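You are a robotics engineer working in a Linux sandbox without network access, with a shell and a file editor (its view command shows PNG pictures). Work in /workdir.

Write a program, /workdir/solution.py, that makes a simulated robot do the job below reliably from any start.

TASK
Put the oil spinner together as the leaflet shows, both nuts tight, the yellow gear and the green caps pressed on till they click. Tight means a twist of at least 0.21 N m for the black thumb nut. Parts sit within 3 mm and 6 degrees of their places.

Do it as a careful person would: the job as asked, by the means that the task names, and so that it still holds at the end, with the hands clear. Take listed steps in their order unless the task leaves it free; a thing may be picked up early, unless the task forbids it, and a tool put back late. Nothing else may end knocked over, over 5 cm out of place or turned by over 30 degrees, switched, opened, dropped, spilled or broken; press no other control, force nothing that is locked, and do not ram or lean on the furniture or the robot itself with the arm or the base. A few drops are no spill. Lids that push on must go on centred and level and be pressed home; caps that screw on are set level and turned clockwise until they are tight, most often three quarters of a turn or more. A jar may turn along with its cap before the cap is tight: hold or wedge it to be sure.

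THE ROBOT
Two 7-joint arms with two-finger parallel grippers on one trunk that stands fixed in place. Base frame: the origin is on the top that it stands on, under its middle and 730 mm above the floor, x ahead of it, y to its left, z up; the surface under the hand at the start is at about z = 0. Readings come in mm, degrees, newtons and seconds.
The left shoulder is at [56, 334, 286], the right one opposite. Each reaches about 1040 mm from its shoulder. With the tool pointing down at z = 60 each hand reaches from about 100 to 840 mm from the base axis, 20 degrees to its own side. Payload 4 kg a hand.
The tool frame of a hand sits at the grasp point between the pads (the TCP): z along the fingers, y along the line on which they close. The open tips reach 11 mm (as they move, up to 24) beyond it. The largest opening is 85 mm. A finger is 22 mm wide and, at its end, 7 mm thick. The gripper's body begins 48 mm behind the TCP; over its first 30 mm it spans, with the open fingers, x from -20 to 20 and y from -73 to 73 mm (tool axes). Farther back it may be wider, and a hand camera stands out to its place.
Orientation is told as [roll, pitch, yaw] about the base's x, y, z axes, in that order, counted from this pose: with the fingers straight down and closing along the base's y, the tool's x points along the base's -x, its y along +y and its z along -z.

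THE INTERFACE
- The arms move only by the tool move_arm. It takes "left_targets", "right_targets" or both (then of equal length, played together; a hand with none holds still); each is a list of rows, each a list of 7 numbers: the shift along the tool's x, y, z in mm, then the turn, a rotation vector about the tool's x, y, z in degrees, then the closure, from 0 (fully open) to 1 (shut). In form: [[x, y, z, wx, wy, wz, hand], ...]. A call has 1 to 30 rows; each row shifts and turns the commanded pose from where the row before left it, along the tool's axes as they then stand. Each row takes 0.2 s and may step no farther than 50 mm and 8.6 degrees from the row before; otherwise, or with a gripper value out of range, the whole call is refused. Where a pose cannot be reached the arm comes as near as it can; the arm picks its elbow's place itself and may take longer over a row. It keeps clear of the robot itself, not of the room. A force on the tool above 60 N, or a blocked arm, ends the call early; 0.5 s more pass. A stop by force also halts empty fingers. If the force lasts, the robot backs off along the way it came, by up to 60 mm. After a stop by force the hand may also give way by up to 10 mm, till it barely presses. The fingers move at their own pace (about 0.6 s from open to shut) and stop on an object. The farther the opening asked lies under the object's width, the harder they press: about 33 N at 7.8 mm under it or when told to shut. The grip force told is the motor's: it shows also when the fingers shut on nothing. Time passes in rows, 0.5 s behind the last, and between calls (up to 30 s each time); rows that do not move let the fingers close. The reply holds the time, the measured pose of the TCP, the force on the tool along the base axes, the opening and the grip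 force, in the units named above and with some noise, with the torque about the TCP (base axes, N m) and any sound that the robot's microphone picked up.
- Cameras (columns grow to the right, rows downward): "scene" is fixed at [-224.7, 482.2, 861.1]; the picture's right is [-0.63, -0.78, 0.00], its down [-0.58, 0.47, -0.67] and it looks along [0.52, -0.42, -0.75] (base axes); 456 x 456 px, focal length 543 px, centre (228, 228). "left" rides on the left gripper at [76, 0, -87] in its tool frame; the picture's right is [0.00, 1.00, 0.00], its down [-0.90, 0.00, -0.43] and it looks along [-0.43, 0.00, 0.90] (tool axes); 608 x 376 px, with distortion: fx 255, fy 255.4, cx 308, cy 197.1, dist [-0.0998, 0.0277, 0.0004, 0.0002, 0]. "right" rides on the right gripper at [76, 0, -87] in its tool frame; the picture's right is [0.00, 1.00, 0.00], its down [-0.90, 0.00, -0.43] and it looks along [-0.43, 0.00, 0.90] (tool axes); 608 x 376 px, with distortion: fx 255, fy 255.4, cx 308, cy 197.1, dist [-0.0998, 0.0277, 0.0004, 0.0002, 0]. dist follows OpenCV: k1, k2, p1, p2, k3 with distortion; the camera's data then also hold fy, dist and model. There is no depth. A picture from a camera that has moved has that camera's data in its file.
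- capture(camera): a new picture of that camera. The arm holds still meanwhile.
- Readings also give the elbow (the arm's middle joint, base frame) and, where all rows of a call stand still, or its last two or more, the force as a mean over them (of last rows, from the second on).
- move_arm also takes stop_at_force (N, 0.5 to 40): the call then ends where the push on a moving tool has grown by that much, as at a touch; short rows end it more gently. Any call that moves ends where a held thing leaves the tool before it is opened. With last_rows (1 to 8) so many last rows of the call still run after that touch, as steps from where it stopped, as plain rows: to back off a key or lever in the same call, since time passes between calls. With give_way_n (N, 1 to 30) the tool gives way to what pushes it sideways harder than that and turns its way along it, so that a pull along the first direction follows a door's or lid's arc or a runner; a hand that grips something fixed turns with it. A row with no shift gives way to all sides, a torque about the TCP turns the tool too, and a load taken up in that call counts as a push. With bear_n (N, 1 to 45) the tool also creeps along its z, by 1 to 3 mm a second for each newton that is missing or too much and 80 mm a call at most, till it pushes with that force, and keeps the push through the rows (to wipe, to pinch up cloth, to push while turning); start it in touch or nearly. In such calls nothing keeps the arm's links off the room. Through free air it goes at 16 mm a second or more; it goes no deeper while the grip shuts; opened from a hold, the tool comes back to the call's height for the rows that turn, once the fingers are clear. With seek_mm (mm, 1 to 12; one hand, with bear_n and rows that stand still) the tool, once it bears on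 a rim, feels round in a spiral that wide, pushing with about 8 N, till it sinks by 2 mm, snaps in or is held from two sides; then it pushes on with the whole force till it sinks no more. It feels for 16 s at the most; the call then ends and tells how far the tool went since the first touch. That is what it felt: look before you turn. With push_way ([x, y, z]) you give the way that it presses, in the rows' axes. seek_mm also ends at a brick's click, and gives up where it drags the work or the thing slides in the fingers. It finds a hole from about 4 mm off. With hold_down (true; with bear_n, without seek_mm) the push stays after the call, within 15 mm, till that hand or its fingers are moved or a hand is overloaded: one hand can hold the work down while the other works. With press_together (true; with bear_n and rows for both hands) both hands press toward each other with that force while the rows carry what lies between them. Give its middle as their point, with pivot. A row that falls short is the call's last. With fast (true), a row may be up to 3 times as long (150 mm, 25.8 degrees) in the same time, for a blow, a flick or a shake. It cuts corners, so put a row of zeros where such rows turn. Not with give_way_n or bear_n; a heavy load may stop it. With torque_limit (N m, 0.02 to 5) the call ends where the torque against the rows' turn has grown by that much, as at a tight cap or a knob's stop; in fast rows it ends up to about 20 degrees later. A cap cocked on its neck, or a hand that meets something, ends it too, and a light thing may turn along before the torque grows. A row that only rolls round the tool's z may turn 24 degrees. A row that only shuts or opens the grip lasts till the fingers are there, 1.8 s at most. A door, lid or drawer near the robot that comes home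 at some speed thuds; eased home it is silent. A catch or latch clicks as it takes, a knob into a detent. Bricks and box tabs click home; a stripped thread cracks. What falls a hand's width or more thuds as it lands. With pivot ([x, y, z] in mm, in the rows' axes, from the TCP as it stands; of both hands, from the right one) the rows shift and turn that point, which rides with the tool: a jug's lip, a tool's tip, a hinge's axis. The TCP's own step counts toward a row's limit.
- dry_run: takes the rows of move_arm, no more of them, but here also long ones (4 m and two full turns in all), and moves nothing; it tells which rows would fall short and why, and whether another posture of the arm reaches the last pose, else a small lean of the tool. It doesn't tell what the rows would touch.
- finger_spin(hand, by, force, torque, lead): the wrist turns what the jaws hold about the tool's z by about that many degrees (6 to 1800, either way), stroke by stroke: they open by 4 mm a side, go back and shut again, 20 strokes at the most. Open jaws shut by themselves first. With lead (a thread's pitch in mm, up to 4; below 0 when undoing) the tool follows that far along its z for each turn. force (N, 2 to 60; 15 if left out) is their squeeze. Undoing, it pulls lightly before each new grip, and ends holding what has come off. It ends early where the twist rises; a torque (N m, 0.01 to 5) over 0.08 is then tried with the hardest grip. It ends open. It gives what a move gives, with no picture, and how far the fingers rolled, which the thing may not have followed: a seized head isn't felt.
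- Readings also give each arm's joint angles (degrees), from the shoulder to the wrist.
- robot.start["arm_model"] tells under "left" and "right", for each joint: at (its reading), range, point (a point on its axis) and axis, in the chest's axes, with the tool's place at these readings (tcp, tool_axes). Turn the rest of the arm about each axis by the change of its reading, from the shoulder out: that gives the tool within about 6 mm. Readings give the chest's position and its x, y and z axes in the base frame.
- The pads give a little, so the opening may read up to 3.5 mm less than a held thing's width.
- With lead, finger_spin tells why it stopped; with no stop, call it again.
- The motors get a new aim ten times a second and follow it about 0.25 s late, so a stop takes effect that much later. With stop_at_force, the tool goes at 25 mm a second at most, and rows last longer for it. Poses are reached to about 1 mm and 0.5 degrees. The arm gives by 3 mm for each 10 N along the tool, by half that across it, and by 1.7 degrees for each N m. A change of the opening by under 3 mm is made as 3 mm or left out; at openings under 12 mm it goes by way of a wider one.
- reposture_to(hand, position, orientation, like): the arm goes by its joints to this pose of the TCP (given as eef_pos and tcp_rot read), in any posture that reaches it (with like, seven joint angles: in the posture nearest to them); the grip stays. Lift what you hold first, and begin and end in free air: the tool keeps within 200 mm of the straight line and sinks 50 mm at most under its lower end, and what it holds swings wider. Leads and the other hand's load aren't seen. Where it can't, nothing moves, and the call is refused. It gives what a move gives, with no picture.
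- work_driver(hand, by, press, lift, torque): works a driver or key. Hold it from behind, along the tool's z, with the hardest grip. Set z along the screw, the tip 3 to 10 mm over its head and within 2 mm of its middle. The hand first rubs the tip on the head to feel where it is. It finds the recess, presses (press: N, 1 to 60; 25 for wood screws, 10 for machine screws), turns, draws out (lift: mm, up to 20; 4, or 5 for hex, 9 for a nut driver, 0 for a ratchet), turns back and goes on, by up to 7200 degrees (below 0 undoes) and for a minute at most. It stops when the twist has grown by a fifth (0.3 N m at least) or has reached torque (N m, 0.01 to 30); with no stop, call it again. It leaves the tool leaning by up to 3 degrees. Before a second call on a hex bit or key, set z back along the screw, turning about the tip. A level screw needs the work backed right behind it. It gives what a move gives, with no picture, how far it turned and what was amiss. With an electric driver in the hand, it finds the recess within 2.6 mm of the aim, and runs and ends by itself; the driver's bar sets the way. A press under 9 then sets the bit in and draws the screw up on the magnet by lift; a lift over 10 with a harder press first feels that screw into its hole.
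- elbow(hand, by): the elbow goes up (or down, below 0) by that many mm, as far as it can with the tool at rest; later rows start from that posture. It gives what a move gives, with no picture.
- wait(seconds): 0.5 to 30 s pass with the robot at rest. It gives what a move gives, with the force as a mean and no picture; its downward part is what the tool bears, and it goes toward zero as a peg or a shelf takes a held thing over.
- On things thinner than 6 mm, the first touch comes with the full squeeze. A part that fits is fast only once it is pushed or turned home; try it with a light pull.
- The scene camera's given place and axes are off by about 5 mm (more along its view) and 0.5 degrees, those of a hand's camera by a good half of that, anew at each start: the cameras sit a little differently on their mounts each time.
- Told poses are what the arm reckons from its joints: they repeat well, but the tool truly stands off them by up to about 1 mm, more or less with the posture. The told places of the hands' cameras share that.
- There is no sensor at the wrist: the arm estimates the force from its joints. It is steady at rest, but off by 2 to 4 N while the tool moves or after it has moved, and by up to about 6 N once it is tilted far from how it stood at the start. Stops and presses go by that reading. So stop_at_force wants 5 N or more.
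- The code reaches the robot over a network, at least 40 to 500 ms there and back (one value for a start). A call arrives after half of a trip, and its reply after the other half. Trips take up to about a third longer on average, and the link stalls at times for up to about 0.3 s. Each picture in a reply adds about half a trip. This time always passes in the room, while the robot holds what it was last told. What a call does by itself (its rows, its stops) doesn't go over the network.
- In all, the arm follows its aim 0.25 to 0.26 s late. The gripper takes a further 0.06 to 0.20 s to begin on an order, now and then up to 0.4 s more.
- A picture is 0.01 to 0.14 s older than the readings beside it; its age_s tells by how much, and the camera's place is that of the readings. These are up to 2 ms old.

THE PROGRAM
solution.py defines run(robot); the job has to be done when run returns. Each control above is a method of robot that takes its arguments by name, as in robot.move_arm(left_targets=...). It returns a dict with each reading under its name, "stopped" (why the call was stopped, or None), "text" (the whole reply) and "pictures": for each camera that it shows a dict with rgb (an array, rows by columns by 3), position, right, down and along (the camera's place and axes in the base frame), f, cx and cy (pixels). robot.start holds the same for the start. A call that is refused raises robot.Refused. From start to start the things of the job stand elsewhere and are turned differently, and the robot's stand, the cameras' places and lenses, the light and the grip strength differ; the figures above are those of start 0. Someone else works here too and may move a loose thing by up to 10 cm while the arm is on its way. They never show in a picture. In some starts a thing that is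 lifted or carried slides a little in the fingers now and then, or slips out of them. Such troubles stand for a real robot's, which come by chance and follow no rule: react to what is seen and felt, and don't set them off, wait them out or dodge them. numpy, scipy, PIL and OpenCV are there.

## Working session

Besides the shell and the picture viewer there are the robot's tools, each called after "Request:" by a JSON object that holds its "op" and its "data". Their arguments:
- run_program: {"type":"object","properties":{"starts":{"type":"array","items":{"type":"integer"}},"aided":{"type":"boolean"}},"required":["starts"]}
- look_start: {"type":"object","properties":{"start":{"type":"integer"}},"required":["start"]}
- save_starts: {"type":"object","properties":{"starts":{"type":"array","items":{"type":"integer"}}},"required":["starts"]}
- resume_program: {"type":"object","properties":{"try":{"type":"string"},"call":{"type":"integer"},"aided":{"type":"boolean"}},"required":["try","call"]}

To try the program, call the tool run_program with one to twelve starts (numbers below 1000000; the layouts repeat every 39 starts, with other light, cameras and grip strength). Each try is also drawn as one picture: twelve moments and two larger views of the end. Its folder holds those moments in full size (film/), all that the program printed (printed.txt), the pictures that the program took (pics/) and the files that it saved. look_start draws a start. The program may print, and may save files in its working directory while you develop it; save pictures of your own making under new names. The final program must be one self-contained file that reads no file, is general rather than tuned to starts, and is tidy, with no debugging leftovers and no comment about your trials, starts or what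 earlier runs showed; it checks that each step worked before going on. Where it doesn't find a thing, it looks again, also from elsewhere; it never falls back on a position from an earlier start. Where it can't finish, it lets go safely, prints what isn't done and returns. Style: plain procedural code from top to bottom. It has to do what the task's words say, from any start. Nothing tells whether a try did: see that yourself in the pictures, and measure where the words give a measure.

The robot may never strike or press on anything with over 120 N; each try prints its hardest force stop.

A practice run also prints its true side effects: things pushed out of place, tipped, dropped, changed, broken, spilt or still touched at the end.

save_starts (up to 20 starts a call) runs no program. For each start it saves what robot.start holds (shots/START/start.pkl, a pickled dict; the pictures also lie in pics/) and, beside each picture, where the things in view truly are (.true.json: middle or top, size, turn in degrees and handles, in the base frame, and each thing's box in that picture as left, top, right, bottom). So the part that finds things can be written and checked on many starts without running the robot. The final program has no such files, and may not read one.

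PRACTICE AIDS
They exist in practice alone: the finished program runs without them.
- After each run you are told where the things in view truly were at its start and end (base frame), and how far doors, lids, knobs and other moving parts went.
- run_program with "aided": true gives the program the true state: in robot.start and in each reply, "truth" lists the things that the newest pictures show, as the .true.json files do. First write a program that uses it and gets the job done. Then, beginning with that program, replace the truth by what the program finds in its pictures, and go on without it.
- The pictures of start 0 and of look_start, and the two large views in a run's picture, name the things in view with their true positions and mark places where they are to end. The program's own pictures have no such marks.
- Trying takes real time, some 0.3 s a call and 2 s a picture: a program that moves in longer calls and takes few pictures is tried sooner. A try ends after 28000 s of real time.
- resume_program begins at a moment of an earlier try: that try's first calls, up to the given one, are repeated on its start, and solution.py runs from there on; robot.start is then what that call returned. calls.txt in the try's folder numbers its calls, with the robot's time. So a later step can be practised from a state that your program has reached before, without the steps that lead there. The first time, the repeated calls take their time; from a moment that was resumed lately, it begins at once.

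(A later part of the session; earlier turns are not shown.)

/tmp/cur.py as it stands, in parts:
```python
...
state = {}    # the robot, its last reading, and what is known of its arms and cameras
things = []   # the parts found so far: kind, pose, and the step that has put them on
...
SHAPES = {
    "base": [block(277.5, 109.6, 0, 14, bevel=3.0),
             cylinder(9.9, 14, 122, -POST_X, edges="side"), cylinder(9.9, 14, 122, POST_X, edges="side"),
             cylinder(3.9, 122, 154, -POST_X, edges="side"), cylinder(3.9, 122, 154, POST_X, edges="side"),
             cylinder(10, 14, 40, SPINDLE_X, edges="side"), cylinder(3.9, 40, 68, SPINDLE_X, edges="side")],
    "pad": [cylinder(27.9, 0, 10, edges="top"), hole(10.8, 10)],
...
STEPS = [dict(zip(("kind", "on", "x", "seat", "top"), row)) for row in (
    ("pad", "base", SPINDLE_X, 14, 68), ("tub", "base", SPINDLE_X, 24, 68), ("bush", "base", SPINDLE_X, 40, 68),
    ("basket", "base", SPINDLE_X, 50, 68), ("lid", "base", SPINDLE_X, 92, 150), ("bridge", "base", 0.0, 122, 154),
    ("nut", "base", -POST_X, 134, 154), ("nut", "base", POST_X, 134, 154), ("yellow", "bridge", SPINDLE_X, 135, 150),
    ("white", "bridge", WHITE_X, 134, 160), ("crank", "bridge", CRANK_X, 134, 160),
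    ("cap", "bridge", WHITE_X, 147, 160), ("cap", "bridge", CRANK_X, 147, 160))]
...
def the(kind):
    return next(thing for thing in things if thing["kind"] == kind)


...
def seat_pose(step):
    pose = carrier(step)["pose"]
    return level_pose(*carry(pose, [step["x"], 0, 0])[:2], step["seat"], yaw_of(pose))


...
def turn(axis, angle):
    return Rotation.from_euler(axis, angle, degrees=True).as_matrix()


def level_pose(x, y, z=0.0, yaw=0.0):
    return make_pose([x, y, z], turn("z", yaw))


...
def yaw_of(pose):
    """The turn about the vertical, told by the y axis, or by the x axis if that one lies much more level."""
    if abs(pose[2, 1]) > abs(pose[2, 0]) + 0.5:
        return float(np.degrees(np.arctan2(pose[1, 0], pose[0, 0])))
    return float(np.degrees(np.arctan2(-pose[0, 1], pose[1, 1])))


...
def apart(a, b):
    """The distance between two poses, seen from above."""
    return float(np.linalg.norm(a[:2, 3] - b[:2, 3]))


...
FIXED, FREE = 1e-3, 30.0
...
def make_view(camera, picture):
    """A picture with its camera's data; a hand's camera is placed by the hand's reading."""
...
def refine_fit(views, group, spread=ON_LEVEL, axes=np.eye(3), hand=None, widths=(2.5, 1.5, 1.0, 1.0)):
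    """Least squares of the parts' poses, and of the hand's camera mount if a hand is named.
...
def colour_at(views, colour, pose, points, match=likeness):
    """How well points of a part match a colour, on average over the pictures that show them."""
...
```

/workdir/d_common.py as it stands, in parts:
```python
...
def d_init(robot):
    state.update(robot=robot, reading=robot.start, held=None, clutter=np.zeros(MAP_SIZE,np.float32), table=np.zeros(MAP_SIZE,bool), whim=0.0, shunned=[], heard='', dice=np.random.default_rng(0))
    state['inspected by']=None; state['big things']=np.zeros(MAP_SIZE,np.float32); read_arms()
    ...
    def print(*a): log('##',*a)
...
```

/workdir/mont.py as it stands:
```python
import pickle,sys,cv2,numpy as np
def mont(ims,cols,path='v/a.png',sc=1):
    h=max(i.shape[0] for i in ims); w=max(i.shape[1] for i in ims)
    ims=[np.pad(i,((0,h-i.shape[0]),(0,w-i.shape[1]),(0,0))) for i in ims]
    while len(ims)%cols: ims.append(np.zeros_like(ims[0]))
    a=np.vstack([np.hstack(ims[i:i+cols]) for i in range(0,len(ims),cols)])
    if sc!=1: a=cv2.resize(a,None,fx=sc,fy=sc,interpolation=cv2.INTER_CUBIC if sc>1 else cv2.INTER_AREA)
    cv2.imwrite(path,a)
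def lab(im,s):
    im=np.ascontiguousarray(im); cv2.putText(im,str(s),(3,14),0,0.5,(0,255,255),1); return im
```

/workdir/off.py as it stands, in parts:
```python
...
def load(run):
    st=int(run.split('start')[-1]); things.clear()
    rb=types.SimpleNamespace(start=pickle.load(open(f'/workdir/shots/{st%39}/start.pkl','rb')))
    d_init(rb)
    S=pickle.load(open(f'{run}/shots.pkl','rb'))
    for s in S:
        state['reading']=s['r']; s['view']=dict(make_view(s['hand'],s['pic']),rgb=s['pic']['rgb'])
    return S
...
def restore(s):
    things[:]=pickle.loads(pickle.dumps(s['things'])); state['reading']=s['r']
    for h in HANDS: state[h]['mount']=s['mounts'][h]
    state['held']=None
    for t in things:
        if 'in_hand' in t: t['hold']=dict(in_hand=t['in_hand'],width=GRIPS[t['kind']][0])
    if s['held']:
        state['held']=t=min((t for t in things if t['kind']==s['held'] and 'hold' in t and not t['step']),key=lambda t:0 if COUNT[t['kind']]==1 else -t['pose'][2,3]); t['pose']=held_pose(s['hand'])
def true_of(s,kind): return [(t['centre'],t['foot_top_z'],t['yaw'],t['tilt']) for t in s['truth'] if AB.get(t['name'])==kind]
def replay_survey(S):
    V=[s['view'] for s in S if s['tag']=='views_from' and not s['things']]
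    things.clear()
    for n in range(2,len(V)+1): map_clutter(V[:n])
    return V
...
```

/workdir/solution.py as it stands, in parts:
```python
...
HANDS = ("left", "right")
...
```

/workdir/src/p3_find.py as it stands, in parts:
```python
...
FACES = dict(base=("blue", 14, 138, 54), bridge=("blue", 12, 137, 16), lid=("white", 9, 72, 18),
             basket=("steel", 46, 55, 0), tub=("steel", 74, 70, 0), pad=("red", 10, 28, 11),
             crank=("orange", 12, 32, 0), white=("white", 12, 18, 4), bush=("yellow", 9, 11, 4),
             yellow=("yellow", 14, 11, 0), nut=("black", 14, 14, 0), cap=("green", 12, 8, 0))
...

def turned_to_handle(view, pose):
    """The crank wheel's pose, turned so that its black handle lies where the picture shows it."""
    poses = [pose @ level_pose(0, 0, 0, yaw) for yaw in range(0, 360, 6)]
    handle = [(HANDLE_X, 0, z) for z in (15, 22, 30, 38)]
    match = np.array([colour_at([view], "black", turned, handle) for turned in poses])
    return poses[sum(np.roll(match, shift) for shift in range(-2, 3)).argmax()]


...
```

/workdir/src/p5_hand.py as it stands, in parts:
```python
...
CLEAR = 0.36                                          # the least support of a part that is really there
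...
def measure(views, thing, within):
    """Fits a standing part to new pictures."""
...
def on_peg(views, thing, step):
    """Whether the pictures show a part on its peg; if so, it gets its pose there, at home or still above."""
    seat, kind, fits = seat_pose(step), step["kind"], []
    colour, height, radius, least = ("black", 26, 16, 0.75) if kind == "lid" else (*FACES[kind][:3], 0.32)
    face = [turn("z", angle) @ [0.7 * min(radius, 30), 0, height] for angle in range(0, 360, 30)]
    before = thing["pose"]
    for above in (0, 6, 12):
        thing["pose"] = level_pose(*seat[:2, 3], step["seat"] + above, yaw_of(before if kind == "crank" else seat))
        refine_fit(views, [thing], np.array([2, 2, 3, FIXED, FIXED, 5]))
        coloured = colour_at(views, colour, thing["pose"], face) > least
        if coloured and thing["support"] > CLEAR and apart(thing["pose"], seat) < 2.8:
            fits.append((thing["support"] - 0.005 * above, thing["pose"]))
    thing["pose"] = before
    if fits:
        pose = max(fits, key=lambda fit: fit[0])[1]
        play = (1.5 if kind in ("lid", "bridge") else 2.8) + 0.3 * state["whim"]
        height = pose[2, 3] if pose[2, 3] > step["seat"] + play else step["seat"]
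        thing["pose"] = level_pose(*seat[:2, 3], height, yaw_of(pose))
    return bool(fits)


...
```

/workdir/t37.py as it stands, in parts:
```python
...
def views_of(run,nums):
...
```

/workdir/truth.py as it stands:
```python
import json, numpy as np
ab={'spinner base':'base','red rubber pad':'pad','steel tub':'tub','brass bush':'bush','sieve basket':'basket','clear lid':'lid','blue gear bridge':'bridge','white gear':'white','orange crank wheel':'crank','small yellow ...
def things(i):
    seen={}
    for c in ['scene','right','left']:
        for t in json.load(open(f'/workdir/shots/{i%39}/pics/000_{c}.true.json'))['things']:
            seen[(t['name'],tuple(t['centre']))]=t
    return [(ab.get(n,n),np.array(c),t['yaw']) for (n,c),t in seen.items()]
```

```bash
cd /workdir; cat d_common.py | head -120; ls runs/*/shots.pkl | wc -l; ls -d runs/* | sed 's/_start.*//' | uniq -c | tail -30; nproc
```

```text
# ---- dev only
import pickle, time, builtins
AB={'spinner base':'base','red rubber pad':'pad','steel tub':'tub','brass bush':'bush','sieve basket':'basket','clear lid':'lid','blue gear bridge':'bridge','white gear':'white','orange crank wheel':'crank','small yellow gear':'yellow','black thumb nut':'nut','green axle cap':'cap','leaflet':'leaf'}
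SHOTS=[]; DEV=dict(log=None,n=0)
def d_init(robot):
    state.update(robot=robot, reading=robot.start, held=None, clutter=np.zeros(MAP_SIZE,np.float32), table=np.zeros(MAP_SIZE,bool), whim=0.0, shunned=[], heard='', dice=np.random.default_rng(0))
    state['inspected by']=None; state['big things']=np.zeros(MAP_SIZE,np.float32); read_arms()
def d_truth(tr):
    for t in tr:
        k=AB.get(t['name'])
        if k in SHAPES:
            p=level_pose(t['centre'][0],t['centre'][1],t['foot_top_z'][0],t['yaw'])
            if not any(x['kind']==k and (COUNT[k]==1 or apart(x['pose'],p)<5) for x in things): things.append(dict(kind=k,pose=p,step=None,lost=False,fast=False))
        elif k=='leaf': state['leaf']=t['centre']
def d_stub(lx,ly):
    X,Y=np.meshgrid(MAP_LOW[0]+CELL*np.arange(MAP_SIZE[0]),MAP_LOW[1]+CELL*np.arange(MAP_SIZE[1]),indexing='ij')
    dx=lx-634; room=(X>-110+dx)&(X<745+dx)&(Y<ly+510)&(Y>ly-1190)
    ob=(X>lx-112)&(abs(Y-ly)<215)|(Y<ly-440)&(X>200+dx)
    inside=cv2.distanceTransform((ob|~room).astype(np.uint8),cv2.DIST_L2,5)*CELL
    state['clutter']=np.select([~room,inside>0],[WALL,np.minimum(60+1.8*inside,270)]).astype(np.float32); state['table']=(inside==0)&~under_robot()
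def log(*a):
    if DEV['log']: builtins.print(*a,file=DEV['log'],flush=True)
def d_hook():
    global command, look, print
    DEV['log']=open('log.txt','w'); _command=command; _look=look
    def print(*a): log('##',*a)
    def command(name,**k):
        import sys
        r=_command(name,**k); DEV['n']+=1; DEV['last']=r
        h=k.get('hand') or ('left' if 'left_targets' in k else 'right')
        f=sys._getframe(1); st=[]
        while f and len(st)<4: st.append(f.f_code.co_name); f=f.f_back
        st=[s for s in st if s not in('send_rows','look','_look')]
        if name!='capture':
            extra=[l for l in r['text'].split('\n') if not l.startswith(('t:','left_','right_','chest')) and 'joints allow' not in l]
            if (extra and st[0]!='raise_elbow') or st[0] not in('follow','raise_elbow','reposture') and not(st[0]=='set_fingers' and r[h+'_grasp_force']<3 and not state['held']):
                log(DEV['n'],'t%.0f'%r['t'],'/'.join(st[:2]),h[0],r[h+'_eef_pos'],'F',r[h+'_force'],'op',r[h+'_opening'],r[h+'_grasp_force'],('z=%.1f'%held_pose(h)[2,3] if state['held'] else ''),[e.replace('the force on the tool changed by as much as was asked; the commanded pose now lies on the row\'s line, as far along as the tool got','FORCE')[:200] for e in extra] or '')
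        return r
    def look(cam):
        import sys
        v=_look(cam); r=DEV['last']; tag=sys._getframe(1).f_code.co_name
        SHOTS.append(dict(tag=tag,n=DEV['n'],hand=cam,pic=r['pictures'][cam],r={k:x for k,x in state['reading'].items() if k not in('pictures','text','arm_model','truth')},truth=r.get('truth'),things=pickle.loads(pickle.dumps(things)),held=state['held'] and state['held']['kind'],mounts={h:state[h]['mount'].copy() for h in HANDS}))
        if state['held'] and r.get('truth'):
            k=state['held']['kind']; p=held_pose(cam)
            c=[t for t in r['truth'] if AB.get(t['name'])==k]
            if c:
                t=min(c,key=lambda t:np.hypot(*(t['centre'][:2]-p[:2,3])))
                log('     true-believed',k,((np.array([*t['centre'][:2],t['foot_top_z'][0]])-p[:3,3])@tool(cam)[:3,:3]).round(1),'tilt',t['tilt'])
        return v
def d_dump(): pickle.dump(SHOTS,open('shots.pkl','wb'))

def d_hook2():
    global on_peg, check_hold, inspect, refine_fit, do_step, colour_at, take, matches, how_it_lies, set_down
    _sh,_ch,_in,_rf,_ds,_ca,_tk,_bm,_hl,_sd=on_peg,check_hold,inspect,refine_fit,do_step,colour_at,take,matches,how_it_lies,set_down
    def refine_fit(views,group,*a,**k):
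        _rf(views,group,*a,**k); DEV['fit'].append((group[0]['pose'].copy(),group[0]['support']))
    def colour_at(*a):
        DEV['col']=_ca(*a); return DEV['col']
    def tr(kind,pose):
        c=[t for s in SHOTS[-25:] for t in (s['truth'] or []) if AB.get(t['name'])==kind]
        if COUNT[kind]==2: c=sorted(c[::-1][:8 if len(SHOTS)>45 else None],key=lambda t:np.hypot(*(t['centre'][:2]-pose[:2,3])))[:1]
        return [(t['centre'][:2],t['foot_top_z'][0],t['yaw'],t['tilt']) for t in c[-1:]]
    def on_peg(views,thing,step):
        DEV['fit']=[]; DEV['col']=-1; ok=_sh(views,thing,step)
        log('   HOME',thing['kind'],ok,thing['pose'][2,3].round(1),[(round(s,2),(p[:3,3]-seat_pose(step)[:3,3]).round(1).tolist()) for p,s in DEV['fit']],'col %.2f'%DEV['col'],tr(thing['kind'],thing['pose'])); return ok
    def check_hold(hand,view):
        p0=held_pose(hand); DEV['fit']=[]; DEV['col']=-1; R=tool(hand)[:3,:3]
        try: _ch(hand,view)
        finally: log('     seen-believed',[(round(s,2),((p[:3,3]-p0[:3,3])@R).round(1).tolist()) for p,s in DEV['fit']],'used',((held_pose(hand)[:3,3]-p0[:3,3])@R).round(1),'col %.2f'%DEV['col'])
    def inspect(hand,x):
        v=_in(hand,x); log('   INSPECT',hand,[(t['pose'][:2,3].round(1).tolist(),round(yaw_of(t['pose']),2),round(t['support'],2)) for t in things if t['kind']=='base' or t['kind']=='bridge' and t['step']]); return v
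    def matches(views,kind,places):
        m=_bm(views,kind,places); s,p=(m+[(0,np.eye(4))])[0]
        log('LOCATE',kind,'%.2f'%s,p[:3,3].round().tolist(),round(yaw_of(p)),tr(kind,p),[round(float(x[0]),2) for x in m[1:3]]); return m
    def how_it_lies(views,kind,pose):
        b=_hl(views,kind,pose); DEV['col']=-1; has_its_colour(views,b)
        log('## LIES',kind,len(views),'lean %.0f sup %.2f ev %.0f col %.2f'%(lean_of(b['pose']),b['support'],b['evidence'],DEV['col']),b['pose'][:3,3].round().tolist(),tr(kind,b['pose'])); return b
    def set_down(hand,pose): log('PUT',pose[:3,3].round().tolist(),'lean %.0f'%lean_of(pose)); _sd(hand,pose)
    def do_step(step): log('== STEP',step['kind']); _ds(step)
    def take(thing,way): log('TAKE',thing['kind'],way['hand'],'cost %.1f'%way['cost'],'tilt %.0f'%np.degrees(np.arccos(min(1,-way['in_hand'][2,2]))),'w',way['width'],'open',way['open']); _tk(thing,way)
    DEV['fit']=[]
149
      6 runs/027
      8 runs/028
      8 runs/029
      1 runs/030
      6 runs/034
      6 runs/035
      6 runs/036
      1 runs/037
      6 runs/038
      6 runs/039
      6 runs/040
      6 runs/041
      6 runs/042
      6 runs/043
      6 runs/044
      6 runs/045
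      6 runs/046
      1 runs/047
      6 runs/048
      6 runs/049
      6 runs/050
      1 runs/051
      1 runs/052
      1 runs/053
      1 runs/054
      1 runs/055
      6 runs/056
      6 runs/057
      6 runs/058
      6 runs/059
2
```

```bash
cd /workdir; python3 - <<'E'
import glob,re,collections,numpy as np
D=collections.defaultdict(list)
for f in sorted(glob.glob('runs/0[3-5]*/log.txt')):
    for l in open(f):
        m=re.match(r'\s+HOME (\w+) (True|False) ([\d.]+) \[(.*)\] col ([-\d.]+)',l)
        if m:
            sup=[float(x) for x in re.findall(r'\((?:np.float\d+\()?([\d.]+)',m[4])]
            D[m[1]].append((m[2]=='True',float(m[5]),max(sup),f.split('/')[1]))
for k,v in D.items():
    ok=[x for x in v if x[0]]
    c=np.array([x[1] for x in ok]); s=np.array([x[2] for x in ok])
    print(k,len(ok),'col min/p2/p10/med',np.percentile(c,[0,2,10,50]).round(2),'sup',np.percentile(s,[0,2,10,50]).round(2))
    print('    rejected:',[(x[1],x[2],x[3][:3]+'_'+x[3][9:]) for x in v if not x[0]][:14])
E
```

```text
pad 84 col min/p2/p10/med [0.76 0.8  0.9  0.98] sup [0.65 0.67 0.67 0.71]
    rejected: [(0.0, 0.16, '039_212'), (0.0, 0.22, '039_214')]
tub 86 col min/p2/p10/med [0.74 0.75 0.88 0.94] sup [0.6  0.63 0.66 0.75]
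    rejected: [(0.32, 0.13, '040_215'), (0.28, 0.16, '040_216'), (0.23, 0.15, '040_216'), (0.24, 0.16, '040_216'), (0.07, 0.12, '040_218'), (0.07, 0.12, '040_218'), (0.06, 0.12, '040_218'), (0.12, 0.12, '040_218'), (0.14, 0.12, '040_218'), (0.04, 0.11, '040_219'), (0.07, 0.13, '040_220'), (0.08, 0.17, '042_216'), (0.11, 0.12, '042_218')]
bush 80 col min/p2/p10/med [0.55 0.69 0.75 0.89] sup [0.61 0.62 0.63 0.69]
    rejected: [(0.16, 0.66, '039_210'), (0.21, 0.68, '057_345')]
basket 82 col min/p2/p10/med [0.8  0.84 0.89 0.96] sup [0.69 0.72 0.74 0.78]
    rejected: [(0.92, 0.34, '040_215'), (0.95, 0.34, '040_215'), (0.91, 0.35, '040_215'), (0.96, 0.22, '040_215'), (0.95, 0.23, '040_215'), (0.94, 0.23, '040_215'), (0.9, 0.3, '040_219'), (0.91, 0.3, '040_219'), (0.9, 0.31, '040_219'), (0.9, 0.31, '040_219'), (0.91, 0.33, '040_219'), (0.88, 0.32, '040_219'), (0.91, 0.3, '040_219')]
lid 77 col min/p2/p10/med [0.76 0.8  0.9  0.92] sup [0.69 0.71 0.76 0.8 ]
    rejected: [(0.28, 0.38, '038_205'), (0.16, 0.41, '038_205'), (0.18, 0.42, '038_205'), (0.31, 0.53, '038_205'), (0.41, 0.55, '040_217'), (0.32, 0.58, '040_217'), (0.4, 0.55, '040_217'), (0.15, 0.39, '040_218'), (0.19, 0.43, '040_218'), (0.29, 0.3, '040_220'), (0.43, 0.37, '040_220')]
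bridge 73 col min/p2/p10/med [0.55 0.56 0.57 0.63] sup [0.6  0.61 0.63 0.68]
    rejected: [(0.47, 0.18, '036_146'), (0.42, 0.18, '037_146'), (0.22, 0.17, '038_203'), (0.05, 0.22, '040_220'), (0.21, 0.22, '042_217'), (0.06, 0.22, '042_219'), (0.23, 0.19, '042_220')]
nut 117 col min/p2/p10/med [0.26 0.52 0.69 0.93] sup [0.49 0.5  0.53 0.6 ]
    rejected: [(0.09, 0.26, '039_211')]
yellow 64 col min/p2/p10/med [0.44 0.55 0.63 0.76] sup [0.48 0.48 0.51 0.61]
    rejected: [(0.04, 0.22, '039_209')]
white 54 col min/p2/p10/med [0.59 0.61 0.9  0.97] sup [0.53 0.53 0.54 0.58]
    rejected: []
crank 53 col min/p2/p10/med [0.59 0.62 0.65 0.76] sup [0.63 0.63 0.65 0.68]
    rejected: []
cap 106 col min/p2/p10/med [0.43 0.44 0.5  0.65] sup [0.59 0.62 0.67 0.74]
    rejected: []
```

```bash
cd /workdir; cat > t38.py <<'E'
from off import *
import sys
runs=sorted(glob.glob('runs/0[3-5]*/shots.pkl'))[int(sys.argv[1])::2]
for f in runs:
    run=os.path.dirname(f)
    try:
        st=int(run.split('start')[-1]); things.clear()
        rb=types.SimpleNamespace(start=pickle.load(open(f'/workdir/shots/{st%39}/start.pkl','rb'))); d_init(rb)
        S=pickle.load(open(f,'rb'))
    except Exception as e: continue
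    for a,b in zip(S,S[1:]):
        if not all(s['tag']=='views_from' and abs(s['r'][s['hand']+'_eef_pos'][2]-215)<3 and s.get('things') and s.get('truth') for s in (a,b)): continue
        T={t['kind']:t for t in b['things']}
        if not T.get('bush',{}).get('step') or T['lid'].get('step'): continue
        if np.linalg.norm(np.subtract(a['r'][a['hand']+'_eef_pos'],b['r'][b['hand']+'_eef_pos']))>70: continue
        V=[]
        for s in (a,b):
            state['reading']=s['r']; V.append(make_view(s['hand'],s['pic']))
        restore(b)
        try: measure(V,the('base'),5)
        except Trouble: continue
        step=STEPS[4]; seat=seat_pose(step); lid=the('lid'); tl=true_of(b,'lid')
        on=bool(tl) and np.hypot(*(tl[0][0][:2]-seat[:2,3]))<4 and tl[0][1][0]>85
        face=[turn("z", angle) @ [0.7*16, 0, 26] for angle in range(0, 360, 30)]
        out=[]
        for above in (0,6,12):
            lid['pose']=level_pose(*seat[:2,3],step['seat']+above,yaw_of(seat))
            refine_fit(V,[lid],np.array([2,2,3,FIXED,FIXED,5]))
            out+= [lid['support'],colour_at(V,'black',lid['pose'],face),colour_at(V,'black',lid['pose'],face,likeness_in_any_light),apart(lid['pose'],seat)]
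        print(run[5:],int(on),' '.join('%.2f'%x for x in out),tl[0][1][0] if tl else -1,flush=True)
E
python3 t38.py 0 > /tmp/l0.txt 2>/tmp/e0.txt & python3 t38.py 1 > /tmp/l1.txt 2>/tmp/e1.txt; wait; tail -3 /tmp/e0.txt /tmp/e1.txt
python3 - <<'E'
import numpy as np
R=[l.split() for f in ('/tmp/l0.txt','/tmp/l1.txt') for l in open(f)]
for on in '10':
    X=np.array([[float(x) for x in r[2:14]] for r in R if r[1]==on]).reshape(-1,3,4); N=[r[0] for r in R if r[1]==on]
    print('on',on,len(X))
    if on=='1':
        for i,n in enumerate(('sup','col','anylight','off')): print(n,np.percentile(X[:,0,i],[0,2,10,50,100]).round(2))
        for k in np.argsort(X[:,0,0]+X[:,0,1])[:6]: print(N[k],X[k,0])
    else:
        for i,n in enumerate(('sup','col','anylight')): print(n,np.percentile(X[:,:,i].max(1),[0,50,90,98,100]).round(2))
        for k in np.argsort(-(X[:,:,0]+X[:,:,1]).max(1))[:8]: print(N[k],X[k].tolist())
E
```

```text
on 1 75
sup [0.69 0.7  0.76 0.8  0.86]
col [0.74 0.81 0.9  0.92 0.98]
anylight [0.74 0.81 0.9  0.92 0.98]
off [0.09 0.12 0.22 0.73 2.29]
034_start24 [0.81 0.74 0.74 0.91]
036_start110 [0.81 0.77 0.77 1.17]
039_start209 [0.69 0.91 0.91 0.8 ]
034_start32 [0.72 0.9  0.9  0.66]
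040_start220 [0.7  0.93 0.93 1.9 ]
039_start214 [0.71 0.93 0.93 0.53]
on 0 214
sup [0.3  0.55 0.62 0.66 0.75]
col [0.05 0.43 0.62 0.74 0.82]
anylight [0.05 0.43 0.62 0.74 0.82]
034_start30 [[0.57, 0.79, 0.79, 0.05], [0.35, 0.79, 0.79, 1.76], [0.3, 0.74, 0.74, 0.37]]
034_start30 [[0.56, 0.77, 0.77, 0.3], [0.29, 0.78, 0.78, 1.64], [0.25, 0.82, 0.82, 0.99]]
057_start342 [[0.55, 0.74, 0.74, 0.29], [0.31, 0.66, 0.66, 2.13], [0.28, 0.68, 0.68, 0.5]]
043_start311 [[0.57, 0.7, 0.7, 0.89], [0.33, 0.71, 0.71, 2.23], [0.3, 0.71, 0.71, 0.05]]
034_start30 [[0.6, 0.67, 0.67, 1.58], [0.26, 0.74, 0.74, 0.7], [0.29, 0.66, 0.66, 0.89]]
039_start211 [[0.57, 0.7, 0.7, 0.96], [0.4, 0.72, 0.72, 1.77], [0.27, 0.73, 0.73, 0.12]]
057_start342 [[0.56, 0.69, 0.69, 1.28], [0.34, 0.69, 0.69, 2.81], [0.29, 0.65, 0.65, 0.88]]
036_start146 [[0.53, 0.72, 0.72, 0.95], [0.37, 0.71, 0.71, 2.6], [0.27, 0.66, 0.66, 0.95]]tail: option used in invalid context -- 3
```

```bash
cd /workdir; python3 - <<'E'
s=open('t38.py').read()
s=s.replace("""            out+= [lid['support'],colour_at(V,'black',lid['pose'],face),colour_at(V,'black',lid['pose'],face,likeness_in_any_light),apart(lid['pose'],seat)]
""","""            ring=[turn("z", angle) @ [34, 0, 9.5] for angle in range(0, 360, 15)]
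            lum=lambda view,colour: np.log(view['image']+8).mean(-1)
            con=colour_at(V,'',lid['pose'],ring,lum)-colour_at(V,'',lid['pose'],face,lum)
            full=SHAPES['lid']; SHAPES['lid']=full[1:]; hub=dict(kind='lid',pose=lid['pose'].copy()); lid['lost']=True
            refine_fit(V,[hub],np.array([.5,.5,FIXED,FIXED,FIXED,FIXED]),widths=(1,1)); SHAPES['lid']=full; lid['lost']=False
            out+= [lid['support'],colour_at(V,'black',lid['pose'],face),con,hub['support']]
""")
open('t39.py','w').write(s)
E
python3 t39.py 0 > /tmp/l0.txt 2>/tmp/e0.txt & python3 t39.py 1 > /tmp/l1.txt 2>/tmp/e1.txt; wait; cat /tmp/e0.txt /tmp/e1.txt | tail -n 5
python3 - <<'E'
import numpy as np
R=[l.split() for f in ('/tmp/l0.txt','/tmp/l1.txt') for l in open(f)]
for on in '10':
    X=np.array([[float(x) for x in r[2:14]] for r in R if r[1]==on]).reshape(-1,3,4); N=[r[0] for r in R if r[1]==on]
    print('on',on,len(X))
    if on=='1':
        for i,n in enumerate(('sup','col','contrast','hub')): print(n,np.percentile(X[:,0,i],[0,2,10,50,100]).round(2))
        for k in np.argsort(X[:,0,2])[:5]: print(N[k],X[k,0])
    else:
        for i,n in enumerate(('sup','col','contrast','hub')): print(n,np.percentile(X[:,:,i].max(1),[0,50,90,98,100]).round(2))
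        for k in np.argsort(-(X[:,:,2]).max(1))[:5]: print(N[k],X[k].tolist())
E
```

```text
on 1 75
sup [0.69 0.7  0.76 0.8  0.86]
col [0.74 0.81 0.9  0.92 0.98]
contrast [0.85 0.86 0.89 0.96 1.39]
hub [0.69 0.71 0.73 0.78 0.85]
034_start32 [0.72 0.9  0.85 0.75]
046_start323 [0.78 0.94 0.86 0.77]
046_start327 [0.79 0.92 0.87 0.8 ]
043_start307 [0.76 0.91 0.88 0.77]
036_start202 [0.81 0.85 0.88 0.77]
on 0 214
sup [0.3  0.55 0.62 0.66 0.75]
col [0.05 0.43 0.62 0.74 0.82]
contrast [-0.11  0.09  0.22  0.31  0.5 ]
hub [0.11 0.46 0.56 0.59 0.62]
040_start220 [[0.37, 0.63, 0.5, 0.21], [0.3, 0.52, 0.4, 0.25], [0.17, 0.43, 0.24, 0.26]]
038_start208 [[0.47, 0.29, 0.37, 0.17], [0.33, 0.27, 0.29, 0.2], [0.18, 0.27, 0.1, 0.17]]
040_start215 [[0.54, 0.66, 0.31, 0.41], [0.5, 0.72, 0.33, 0.39], [0.27, 0.66, 0.02, 0.34]]
040_start219 [[0.49, 0.53, 0.29, 0.37], [0.47, 0.53, 0.32, 0.38], [0.26, 0.49, 0.23, 0.38]]
038_start208 [[0.47, 0.28, 0.31, 0.18], [0.32, 0.23, 0.25, 0.17], [0.19, 0.21, 0.07, 0.19]]
```

```bash
cd /workdir; cp solution.py final_2.py; python3 - <<'E'
p3=open('src/p3_find.py').read(); p5=open('src/p5_hand.py').read()
p3=p3.replace('''def turned_to_handle(view, pose):''','''def shows_face(views, kind, pose):
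    """Whether a part's top shows at a pose; the clear lid is told by its hub, which is much darker than its plate."""
    def ring(radius, z):
        return [turn("z", angle) @ [radius, 0, z] for angle in range(0, 360, 30)]

    if kind == "lid":
        hub, plate = (colour_at(views, None, pose, points, lambda view, _: np.log(view["image"] + 8).mean(-1))
                      for points in (ring(11, 26), ring(34, 9.5)))
        return plate - hub > 0.6
    colour, height, radius, _ = FACES[kind]
    return colour_at(views, colour, pose, ring(0.7 * min(radius, 30), height)) > 0.32


def turned_to_handle(view, pose):''')
old=p5[p5.index('    seat, kind, fits = seat_pose(step), step["kind"], []'):p5.index('            fits.append((thing["support"] - 0.005 * above')]
new='''    seat, kind, before, fits = seat_pose(step), step["kind"], thing["pose"], []
    for above in (0, 6, 12):
        thing["pose"] = level_pose(*seat[:2, 3], step["seat"] + above, yaw_of(before if kind == "crank" else seat))
        refine_fit(views, [thing], np.array([2, 2, 3, FIXED, FIXED, 5]))
        if thing["support"] > CLEAR and apart(thing["pose"], seat) < 2.8 and shows_face(views, kind, thing["pose"]):
'''
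p5=p5.replace(old,new)
open('src/p3_find.py','w').write(p3); open('src/p5_hand.py','w').write(p5)
E
cat > t40.py <<'E'
from t37 import *
run='runs/058_start1016'
rb=types.SimpleNamespace(start=pickle.load(open(f'/workdir/shots/{1016%39}/start.pkl','rb'))); d_init(rb)
for nums in ((349,355),(391,396),(435,440),(454,460),(493,498),(512,518),(525,530),(565,571),(588,595),(632,638)):
    V=views_of(run,nums); things.clear()
    for h in HANDS: state[h]['mount']=np.zeros(6)
    base=dict(kind='base',pose=level_pose(301,66,0,-89),step=None,lost=False); things.append(base)
    things.append(dict(kind='bridge',pose=level_pose(0,800),step=None,lost=True))
    tub=dict(kind='tub',pose=seat_pose(STEPS[1]),step=STEPS[1],lost=False); things.append(tub)
    lid=dict(kind='lid',pose=seat_pose(STEPS[4]),step=None,lost=nums[0]<400); things.append(lid)
    refine_fit(V,[base,tub if nums[0]<400 else lid],hand=V[0]['camera'],widths=(6,6,4,3,2,1.5,1,1))
    lid['lost']=False
    print(nums,on_peg(V,lid,STEPS[4]),lid['pose'][2,3])
E
python3 t40.py; git diff --no-index --stat src_old9/p3_find.py src/p3_find.py | tail -1
for r in 058_start1013 058_start1017 059_start1018 059_start1019 059_start1021 059_start1023; do echo $r; cat runs/$r/printed.txt; done
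```

```text
(349, 355) False 92.0
(391, 396) False 92.0
(435, 440) True 92.0
(454, 460) True 92.0
(493, 498) True 92.0
(512, 518) True 92.0
(525, 530) True 92.0
(565, 571) True 92.0
(588, 595) True 92.0
(632, 638) True 92.0
058_start1013
brass bush: the brass bush is not where it was
lid: the left hand did not arrive (stopped in row 9 (left hand): the held thing left the tool; the commanded pose is now the measured one)
The oil spinner is together.
058_start1017
red pad: the left hand did not arrive (stopped in row 25 (left hand): the held thing left the tool; the commanded pose is now the measured one)
brass bush: the brass bush has shifted in the fingers
brass bush: the left hand did not arrive (stopped in row 1 (left hand): the held thing left the tool; the commanded pose is now the measured one)
green cap: the green cap is not where it was
green cap: the green cap has shifted in the fingers
The oil spinner is together.
059_start1018
brass bush: the brass bush is not where it was
The oil spinner is together.
059_start1019
red pad: the right hand did not arrive (out of reach)
red pad: the thumb nut is not where it was
The oil spinner is together.
059_start1021
steel tub: the steel tub is not where it was
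The oil spinner is together.
059_start1023
lid: the left hand did not arrive (stopped in row 6 (left hand): the held thing left the tool; the commanded pose is now the measured one)
The oil spinner is together.bash: git: command not found
```

```bash
cd /workdir; cat > strip.py <<'E'
import glob,cv2,numpy as np,os,sys
from mont import *
d,a,b=sys.argv[1],int(sys.argv[2]),int(sys.argv[3]); sc=float(sys.argv[4]) if len(sys.argv)>4 else 0.42
ps=sorted(glob.glob(d+'/pics/*.png'),key=lambda p:int(os.path.basename(p).split('_')[0]))
ps=[p for p in ps if a<=int(os.path.basename(p).split('_')[0])<=b]
ims=[]
for p in ps:
    im=cv2.resize(cv2.imread(p),None,fx=sc,fy=sc,interpolation=cv2.INTER_AREA); ims.append(lab(im,os.path.basename(p)[:-4]))
mont(ims,int(1550/ims[0].shape[1])); print(len(ps))
E
python3 strip.py runs/059_start1019 90 300; sed -n 85,175p runs/059_start1019/calls.txt | tr '\n' ';'
```

```text
28
85 200.2 s move_arm;86 201.1 s move_arm;87 201.4 s capture;88 204.3 s move_arm;89 205.3 s move_arm;90 205.6 s capture;91 207.5 s move_arm;92 208.4 s move_arm;93 208.8 s capture;94 212.4 s move_arm;95 213.3 s move_arm;96 213.6 s capture;97 214.8 s move_arm;98 216.5 s move_arm;99 222.6 s move_arm;100 226.8 s reposture_to;101 233.4 s reposture_to;102 236.2 s move_arm;103 237.2 s move_arm;104 237.4 s capture;105 240.8 s move_arm;106 241.7 s move_arm;107 242.0 s capture;108 249.0 s move_arm;109 250.8 s move_arm;110 251.7 s move_arm;111 252.0 s capture;112 255.4 s move_arm;113 256.3 s move_arm;114 256.6 s capture;115 259.9 s move_arm;116 261.0 s elbow;117 262.5 s move_arm;118 264.2 s elbow;119 265.2 s move_arm;120 265.4 s capture;121 268.6 s move_arm;122 271.6 s move_arm;123 272.5 s move_arm;124 273.5 s move_arm;125 273.7 s capture;126 277.9 s move_arm;127 278.9 s move_arm;128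 279.2 s capture;129 282.7 s move_arm;130 283.7 s move_arm;131 284.0 s capture;132 292.6 s move_arm;133 296.3 s move_arm;134 298.2 s move_arm;135 300.0 s elbow;136 301.0 s move_arm;137 301.2 s capture;138 302.7 s move_arm;139 303.7 s move_arm;140 304.7 s move_arm;141 305.6 s move_arm;142 306.7 s move_arm;143 309.4 s move_arm;144 310.4 s move_arm;145 311.4 s move_arm;146 312.3 s move_arm;147 313.3 s move_arm;148 314.3 s move_arm;149 315.3 s move_arm;150 316.9 s move_arm;151 318.3 s move_arm;152 318.7 s capture;153 322.2 s move_arm;154 323.8 s elbow;155 326.8 s move_arm;156 328.1 s elbow;157 331.1 s move_arm;158 333.0 s elbow;159 335.9 s move_arm;160 337.3 s elbow;161 338.5 s move_arm;162 339.9 s elbow;163 343.8 s move_arm;164 345.0 s move_arm;165 346.4 s move_arm;166 350.9 s move_arm;167 351.9 s elbow;168 355.4 s move_arm;169 356.7 s elbow;170 358.9 s move_arm;171 360.4 s elbow;172 362.2 s move_arm;173 362.5 s capture;174 364.0 s move_arm;175 364.9 s move_arm;
```

View /workdir/v/a.png

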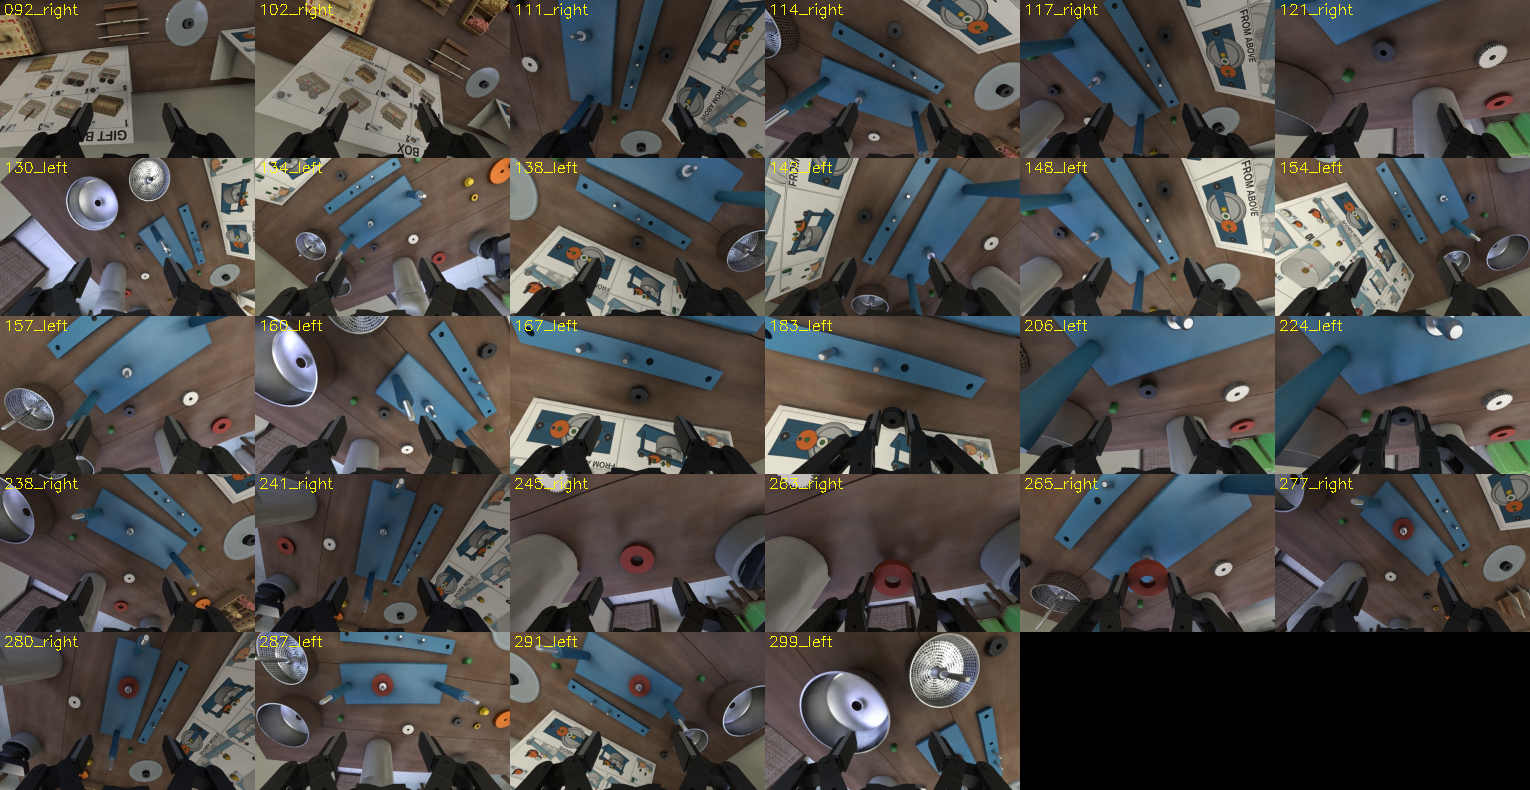

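```bash
cd /workdir; python3 strip.py runs/058_start1017 960 1200
```

```text
23
```

View /workdir/v/a.png

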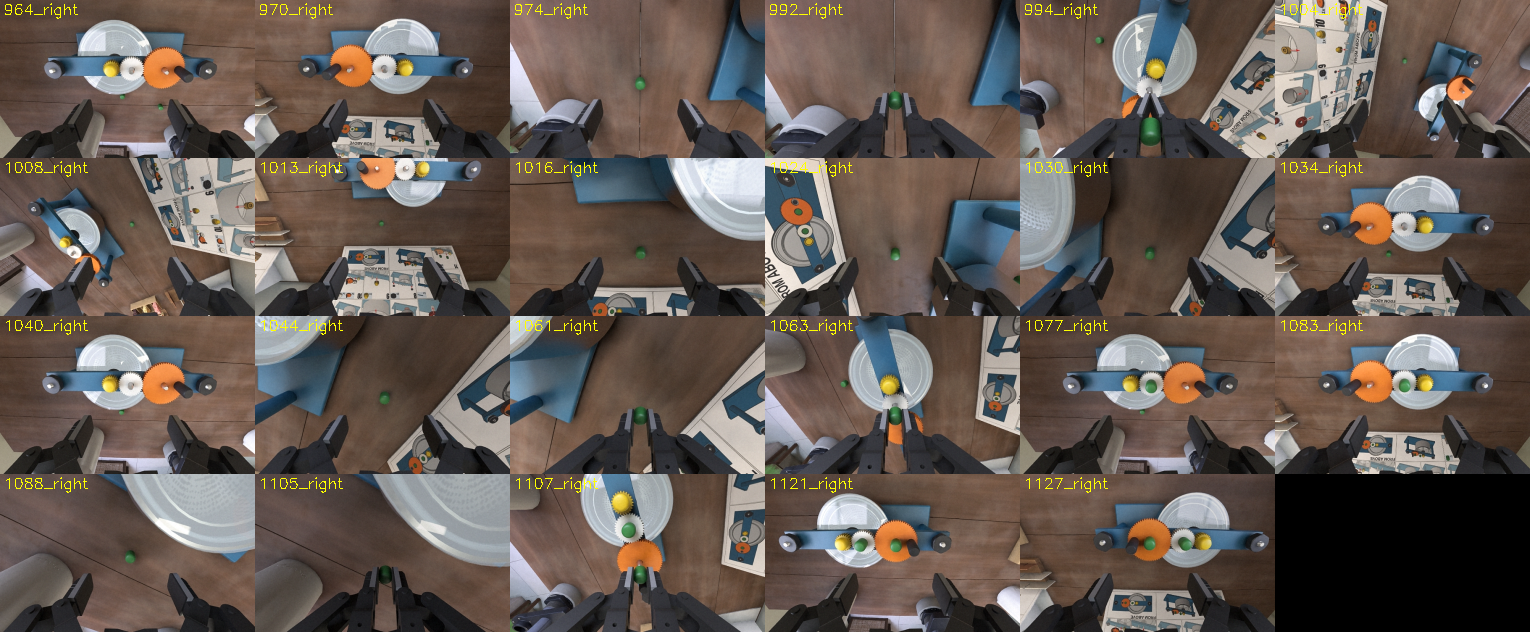

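```bash
cd /workdir; python3 strip.py runs/058_start1017 895 975
```

```text
12
```

View /workdir/v/a.png

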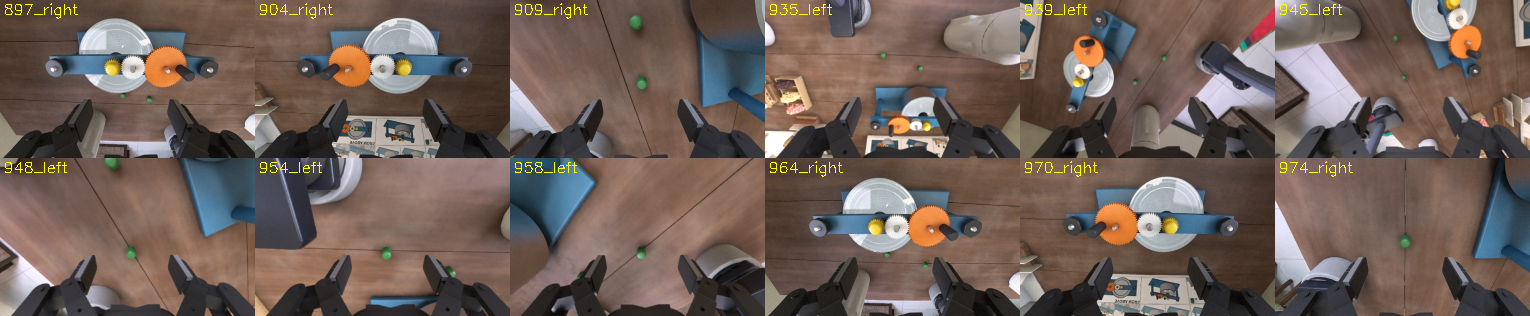

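```bash
cd /workdir; cat src/p*.py > solution.py; diff final_2.py solution.py; awk 'length>123{print FNR": "length}' solution.py; python3 -c "import solution"; grep -n -i -E "truth|pickle|open\(|debug|start [0-9]" solution.py | grep -v is_open; cp solution.py final_3.py
```

```text
1009a1010,1022
> def shows_face(views, kind, pose):
>     """Whether a part's top shows at a pose; the clear lid is told by its hub, which is much darker than its plate."""
>     def ring(radius, z):
>         return [turn("z", angle) @ [radius, 0, z] for angle in range(0, 360, 30)]
> 
>     if kind == "lid":
>         hub, plate = (colour_at(views, None, pose, points, lambda view, _: np.log(view["image"] + 8).mean(-1))
>                       for points in (ring(11, 26), ring(34, 9.5)))
>         return plate - hub > 0.6
>     colour, height, radius, _ = FACES[kind]
>     return colour_at(views, colour, pose, ring(0.7 * min(radius, 30), height)) > 0.32
> 
> 
1587,1590c1600
<     seat, kind, fits = seat_pose(step), step["kind"], []
<     colour, height, radius, least = ("black", 26, 16, 0.75) if kind == "lid" else (*FACES[kind][:3], 0.32)
<     face = [turn("z", angle) @ [0.7 * min(radius, 30), 0, height] for angle in range(0, 360, 30)]
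<     before = thing["pose"]
---
>     seat, kind, before, fits = seat_pose(step), step["kind"], thing["pose"], []
1594,1595c1604
<         coloured = colour_at(views, colour, thing["pose"], face) > least
<         if coloured and thing["support"] > CLEAR and apart(thing["pose"], seat) < 2.8:
---
>         if thing["support"] > CLEAR and apart(thing["pose"], seat) < 2.8 and shows_face(views, kind, thing["pose"]):
```

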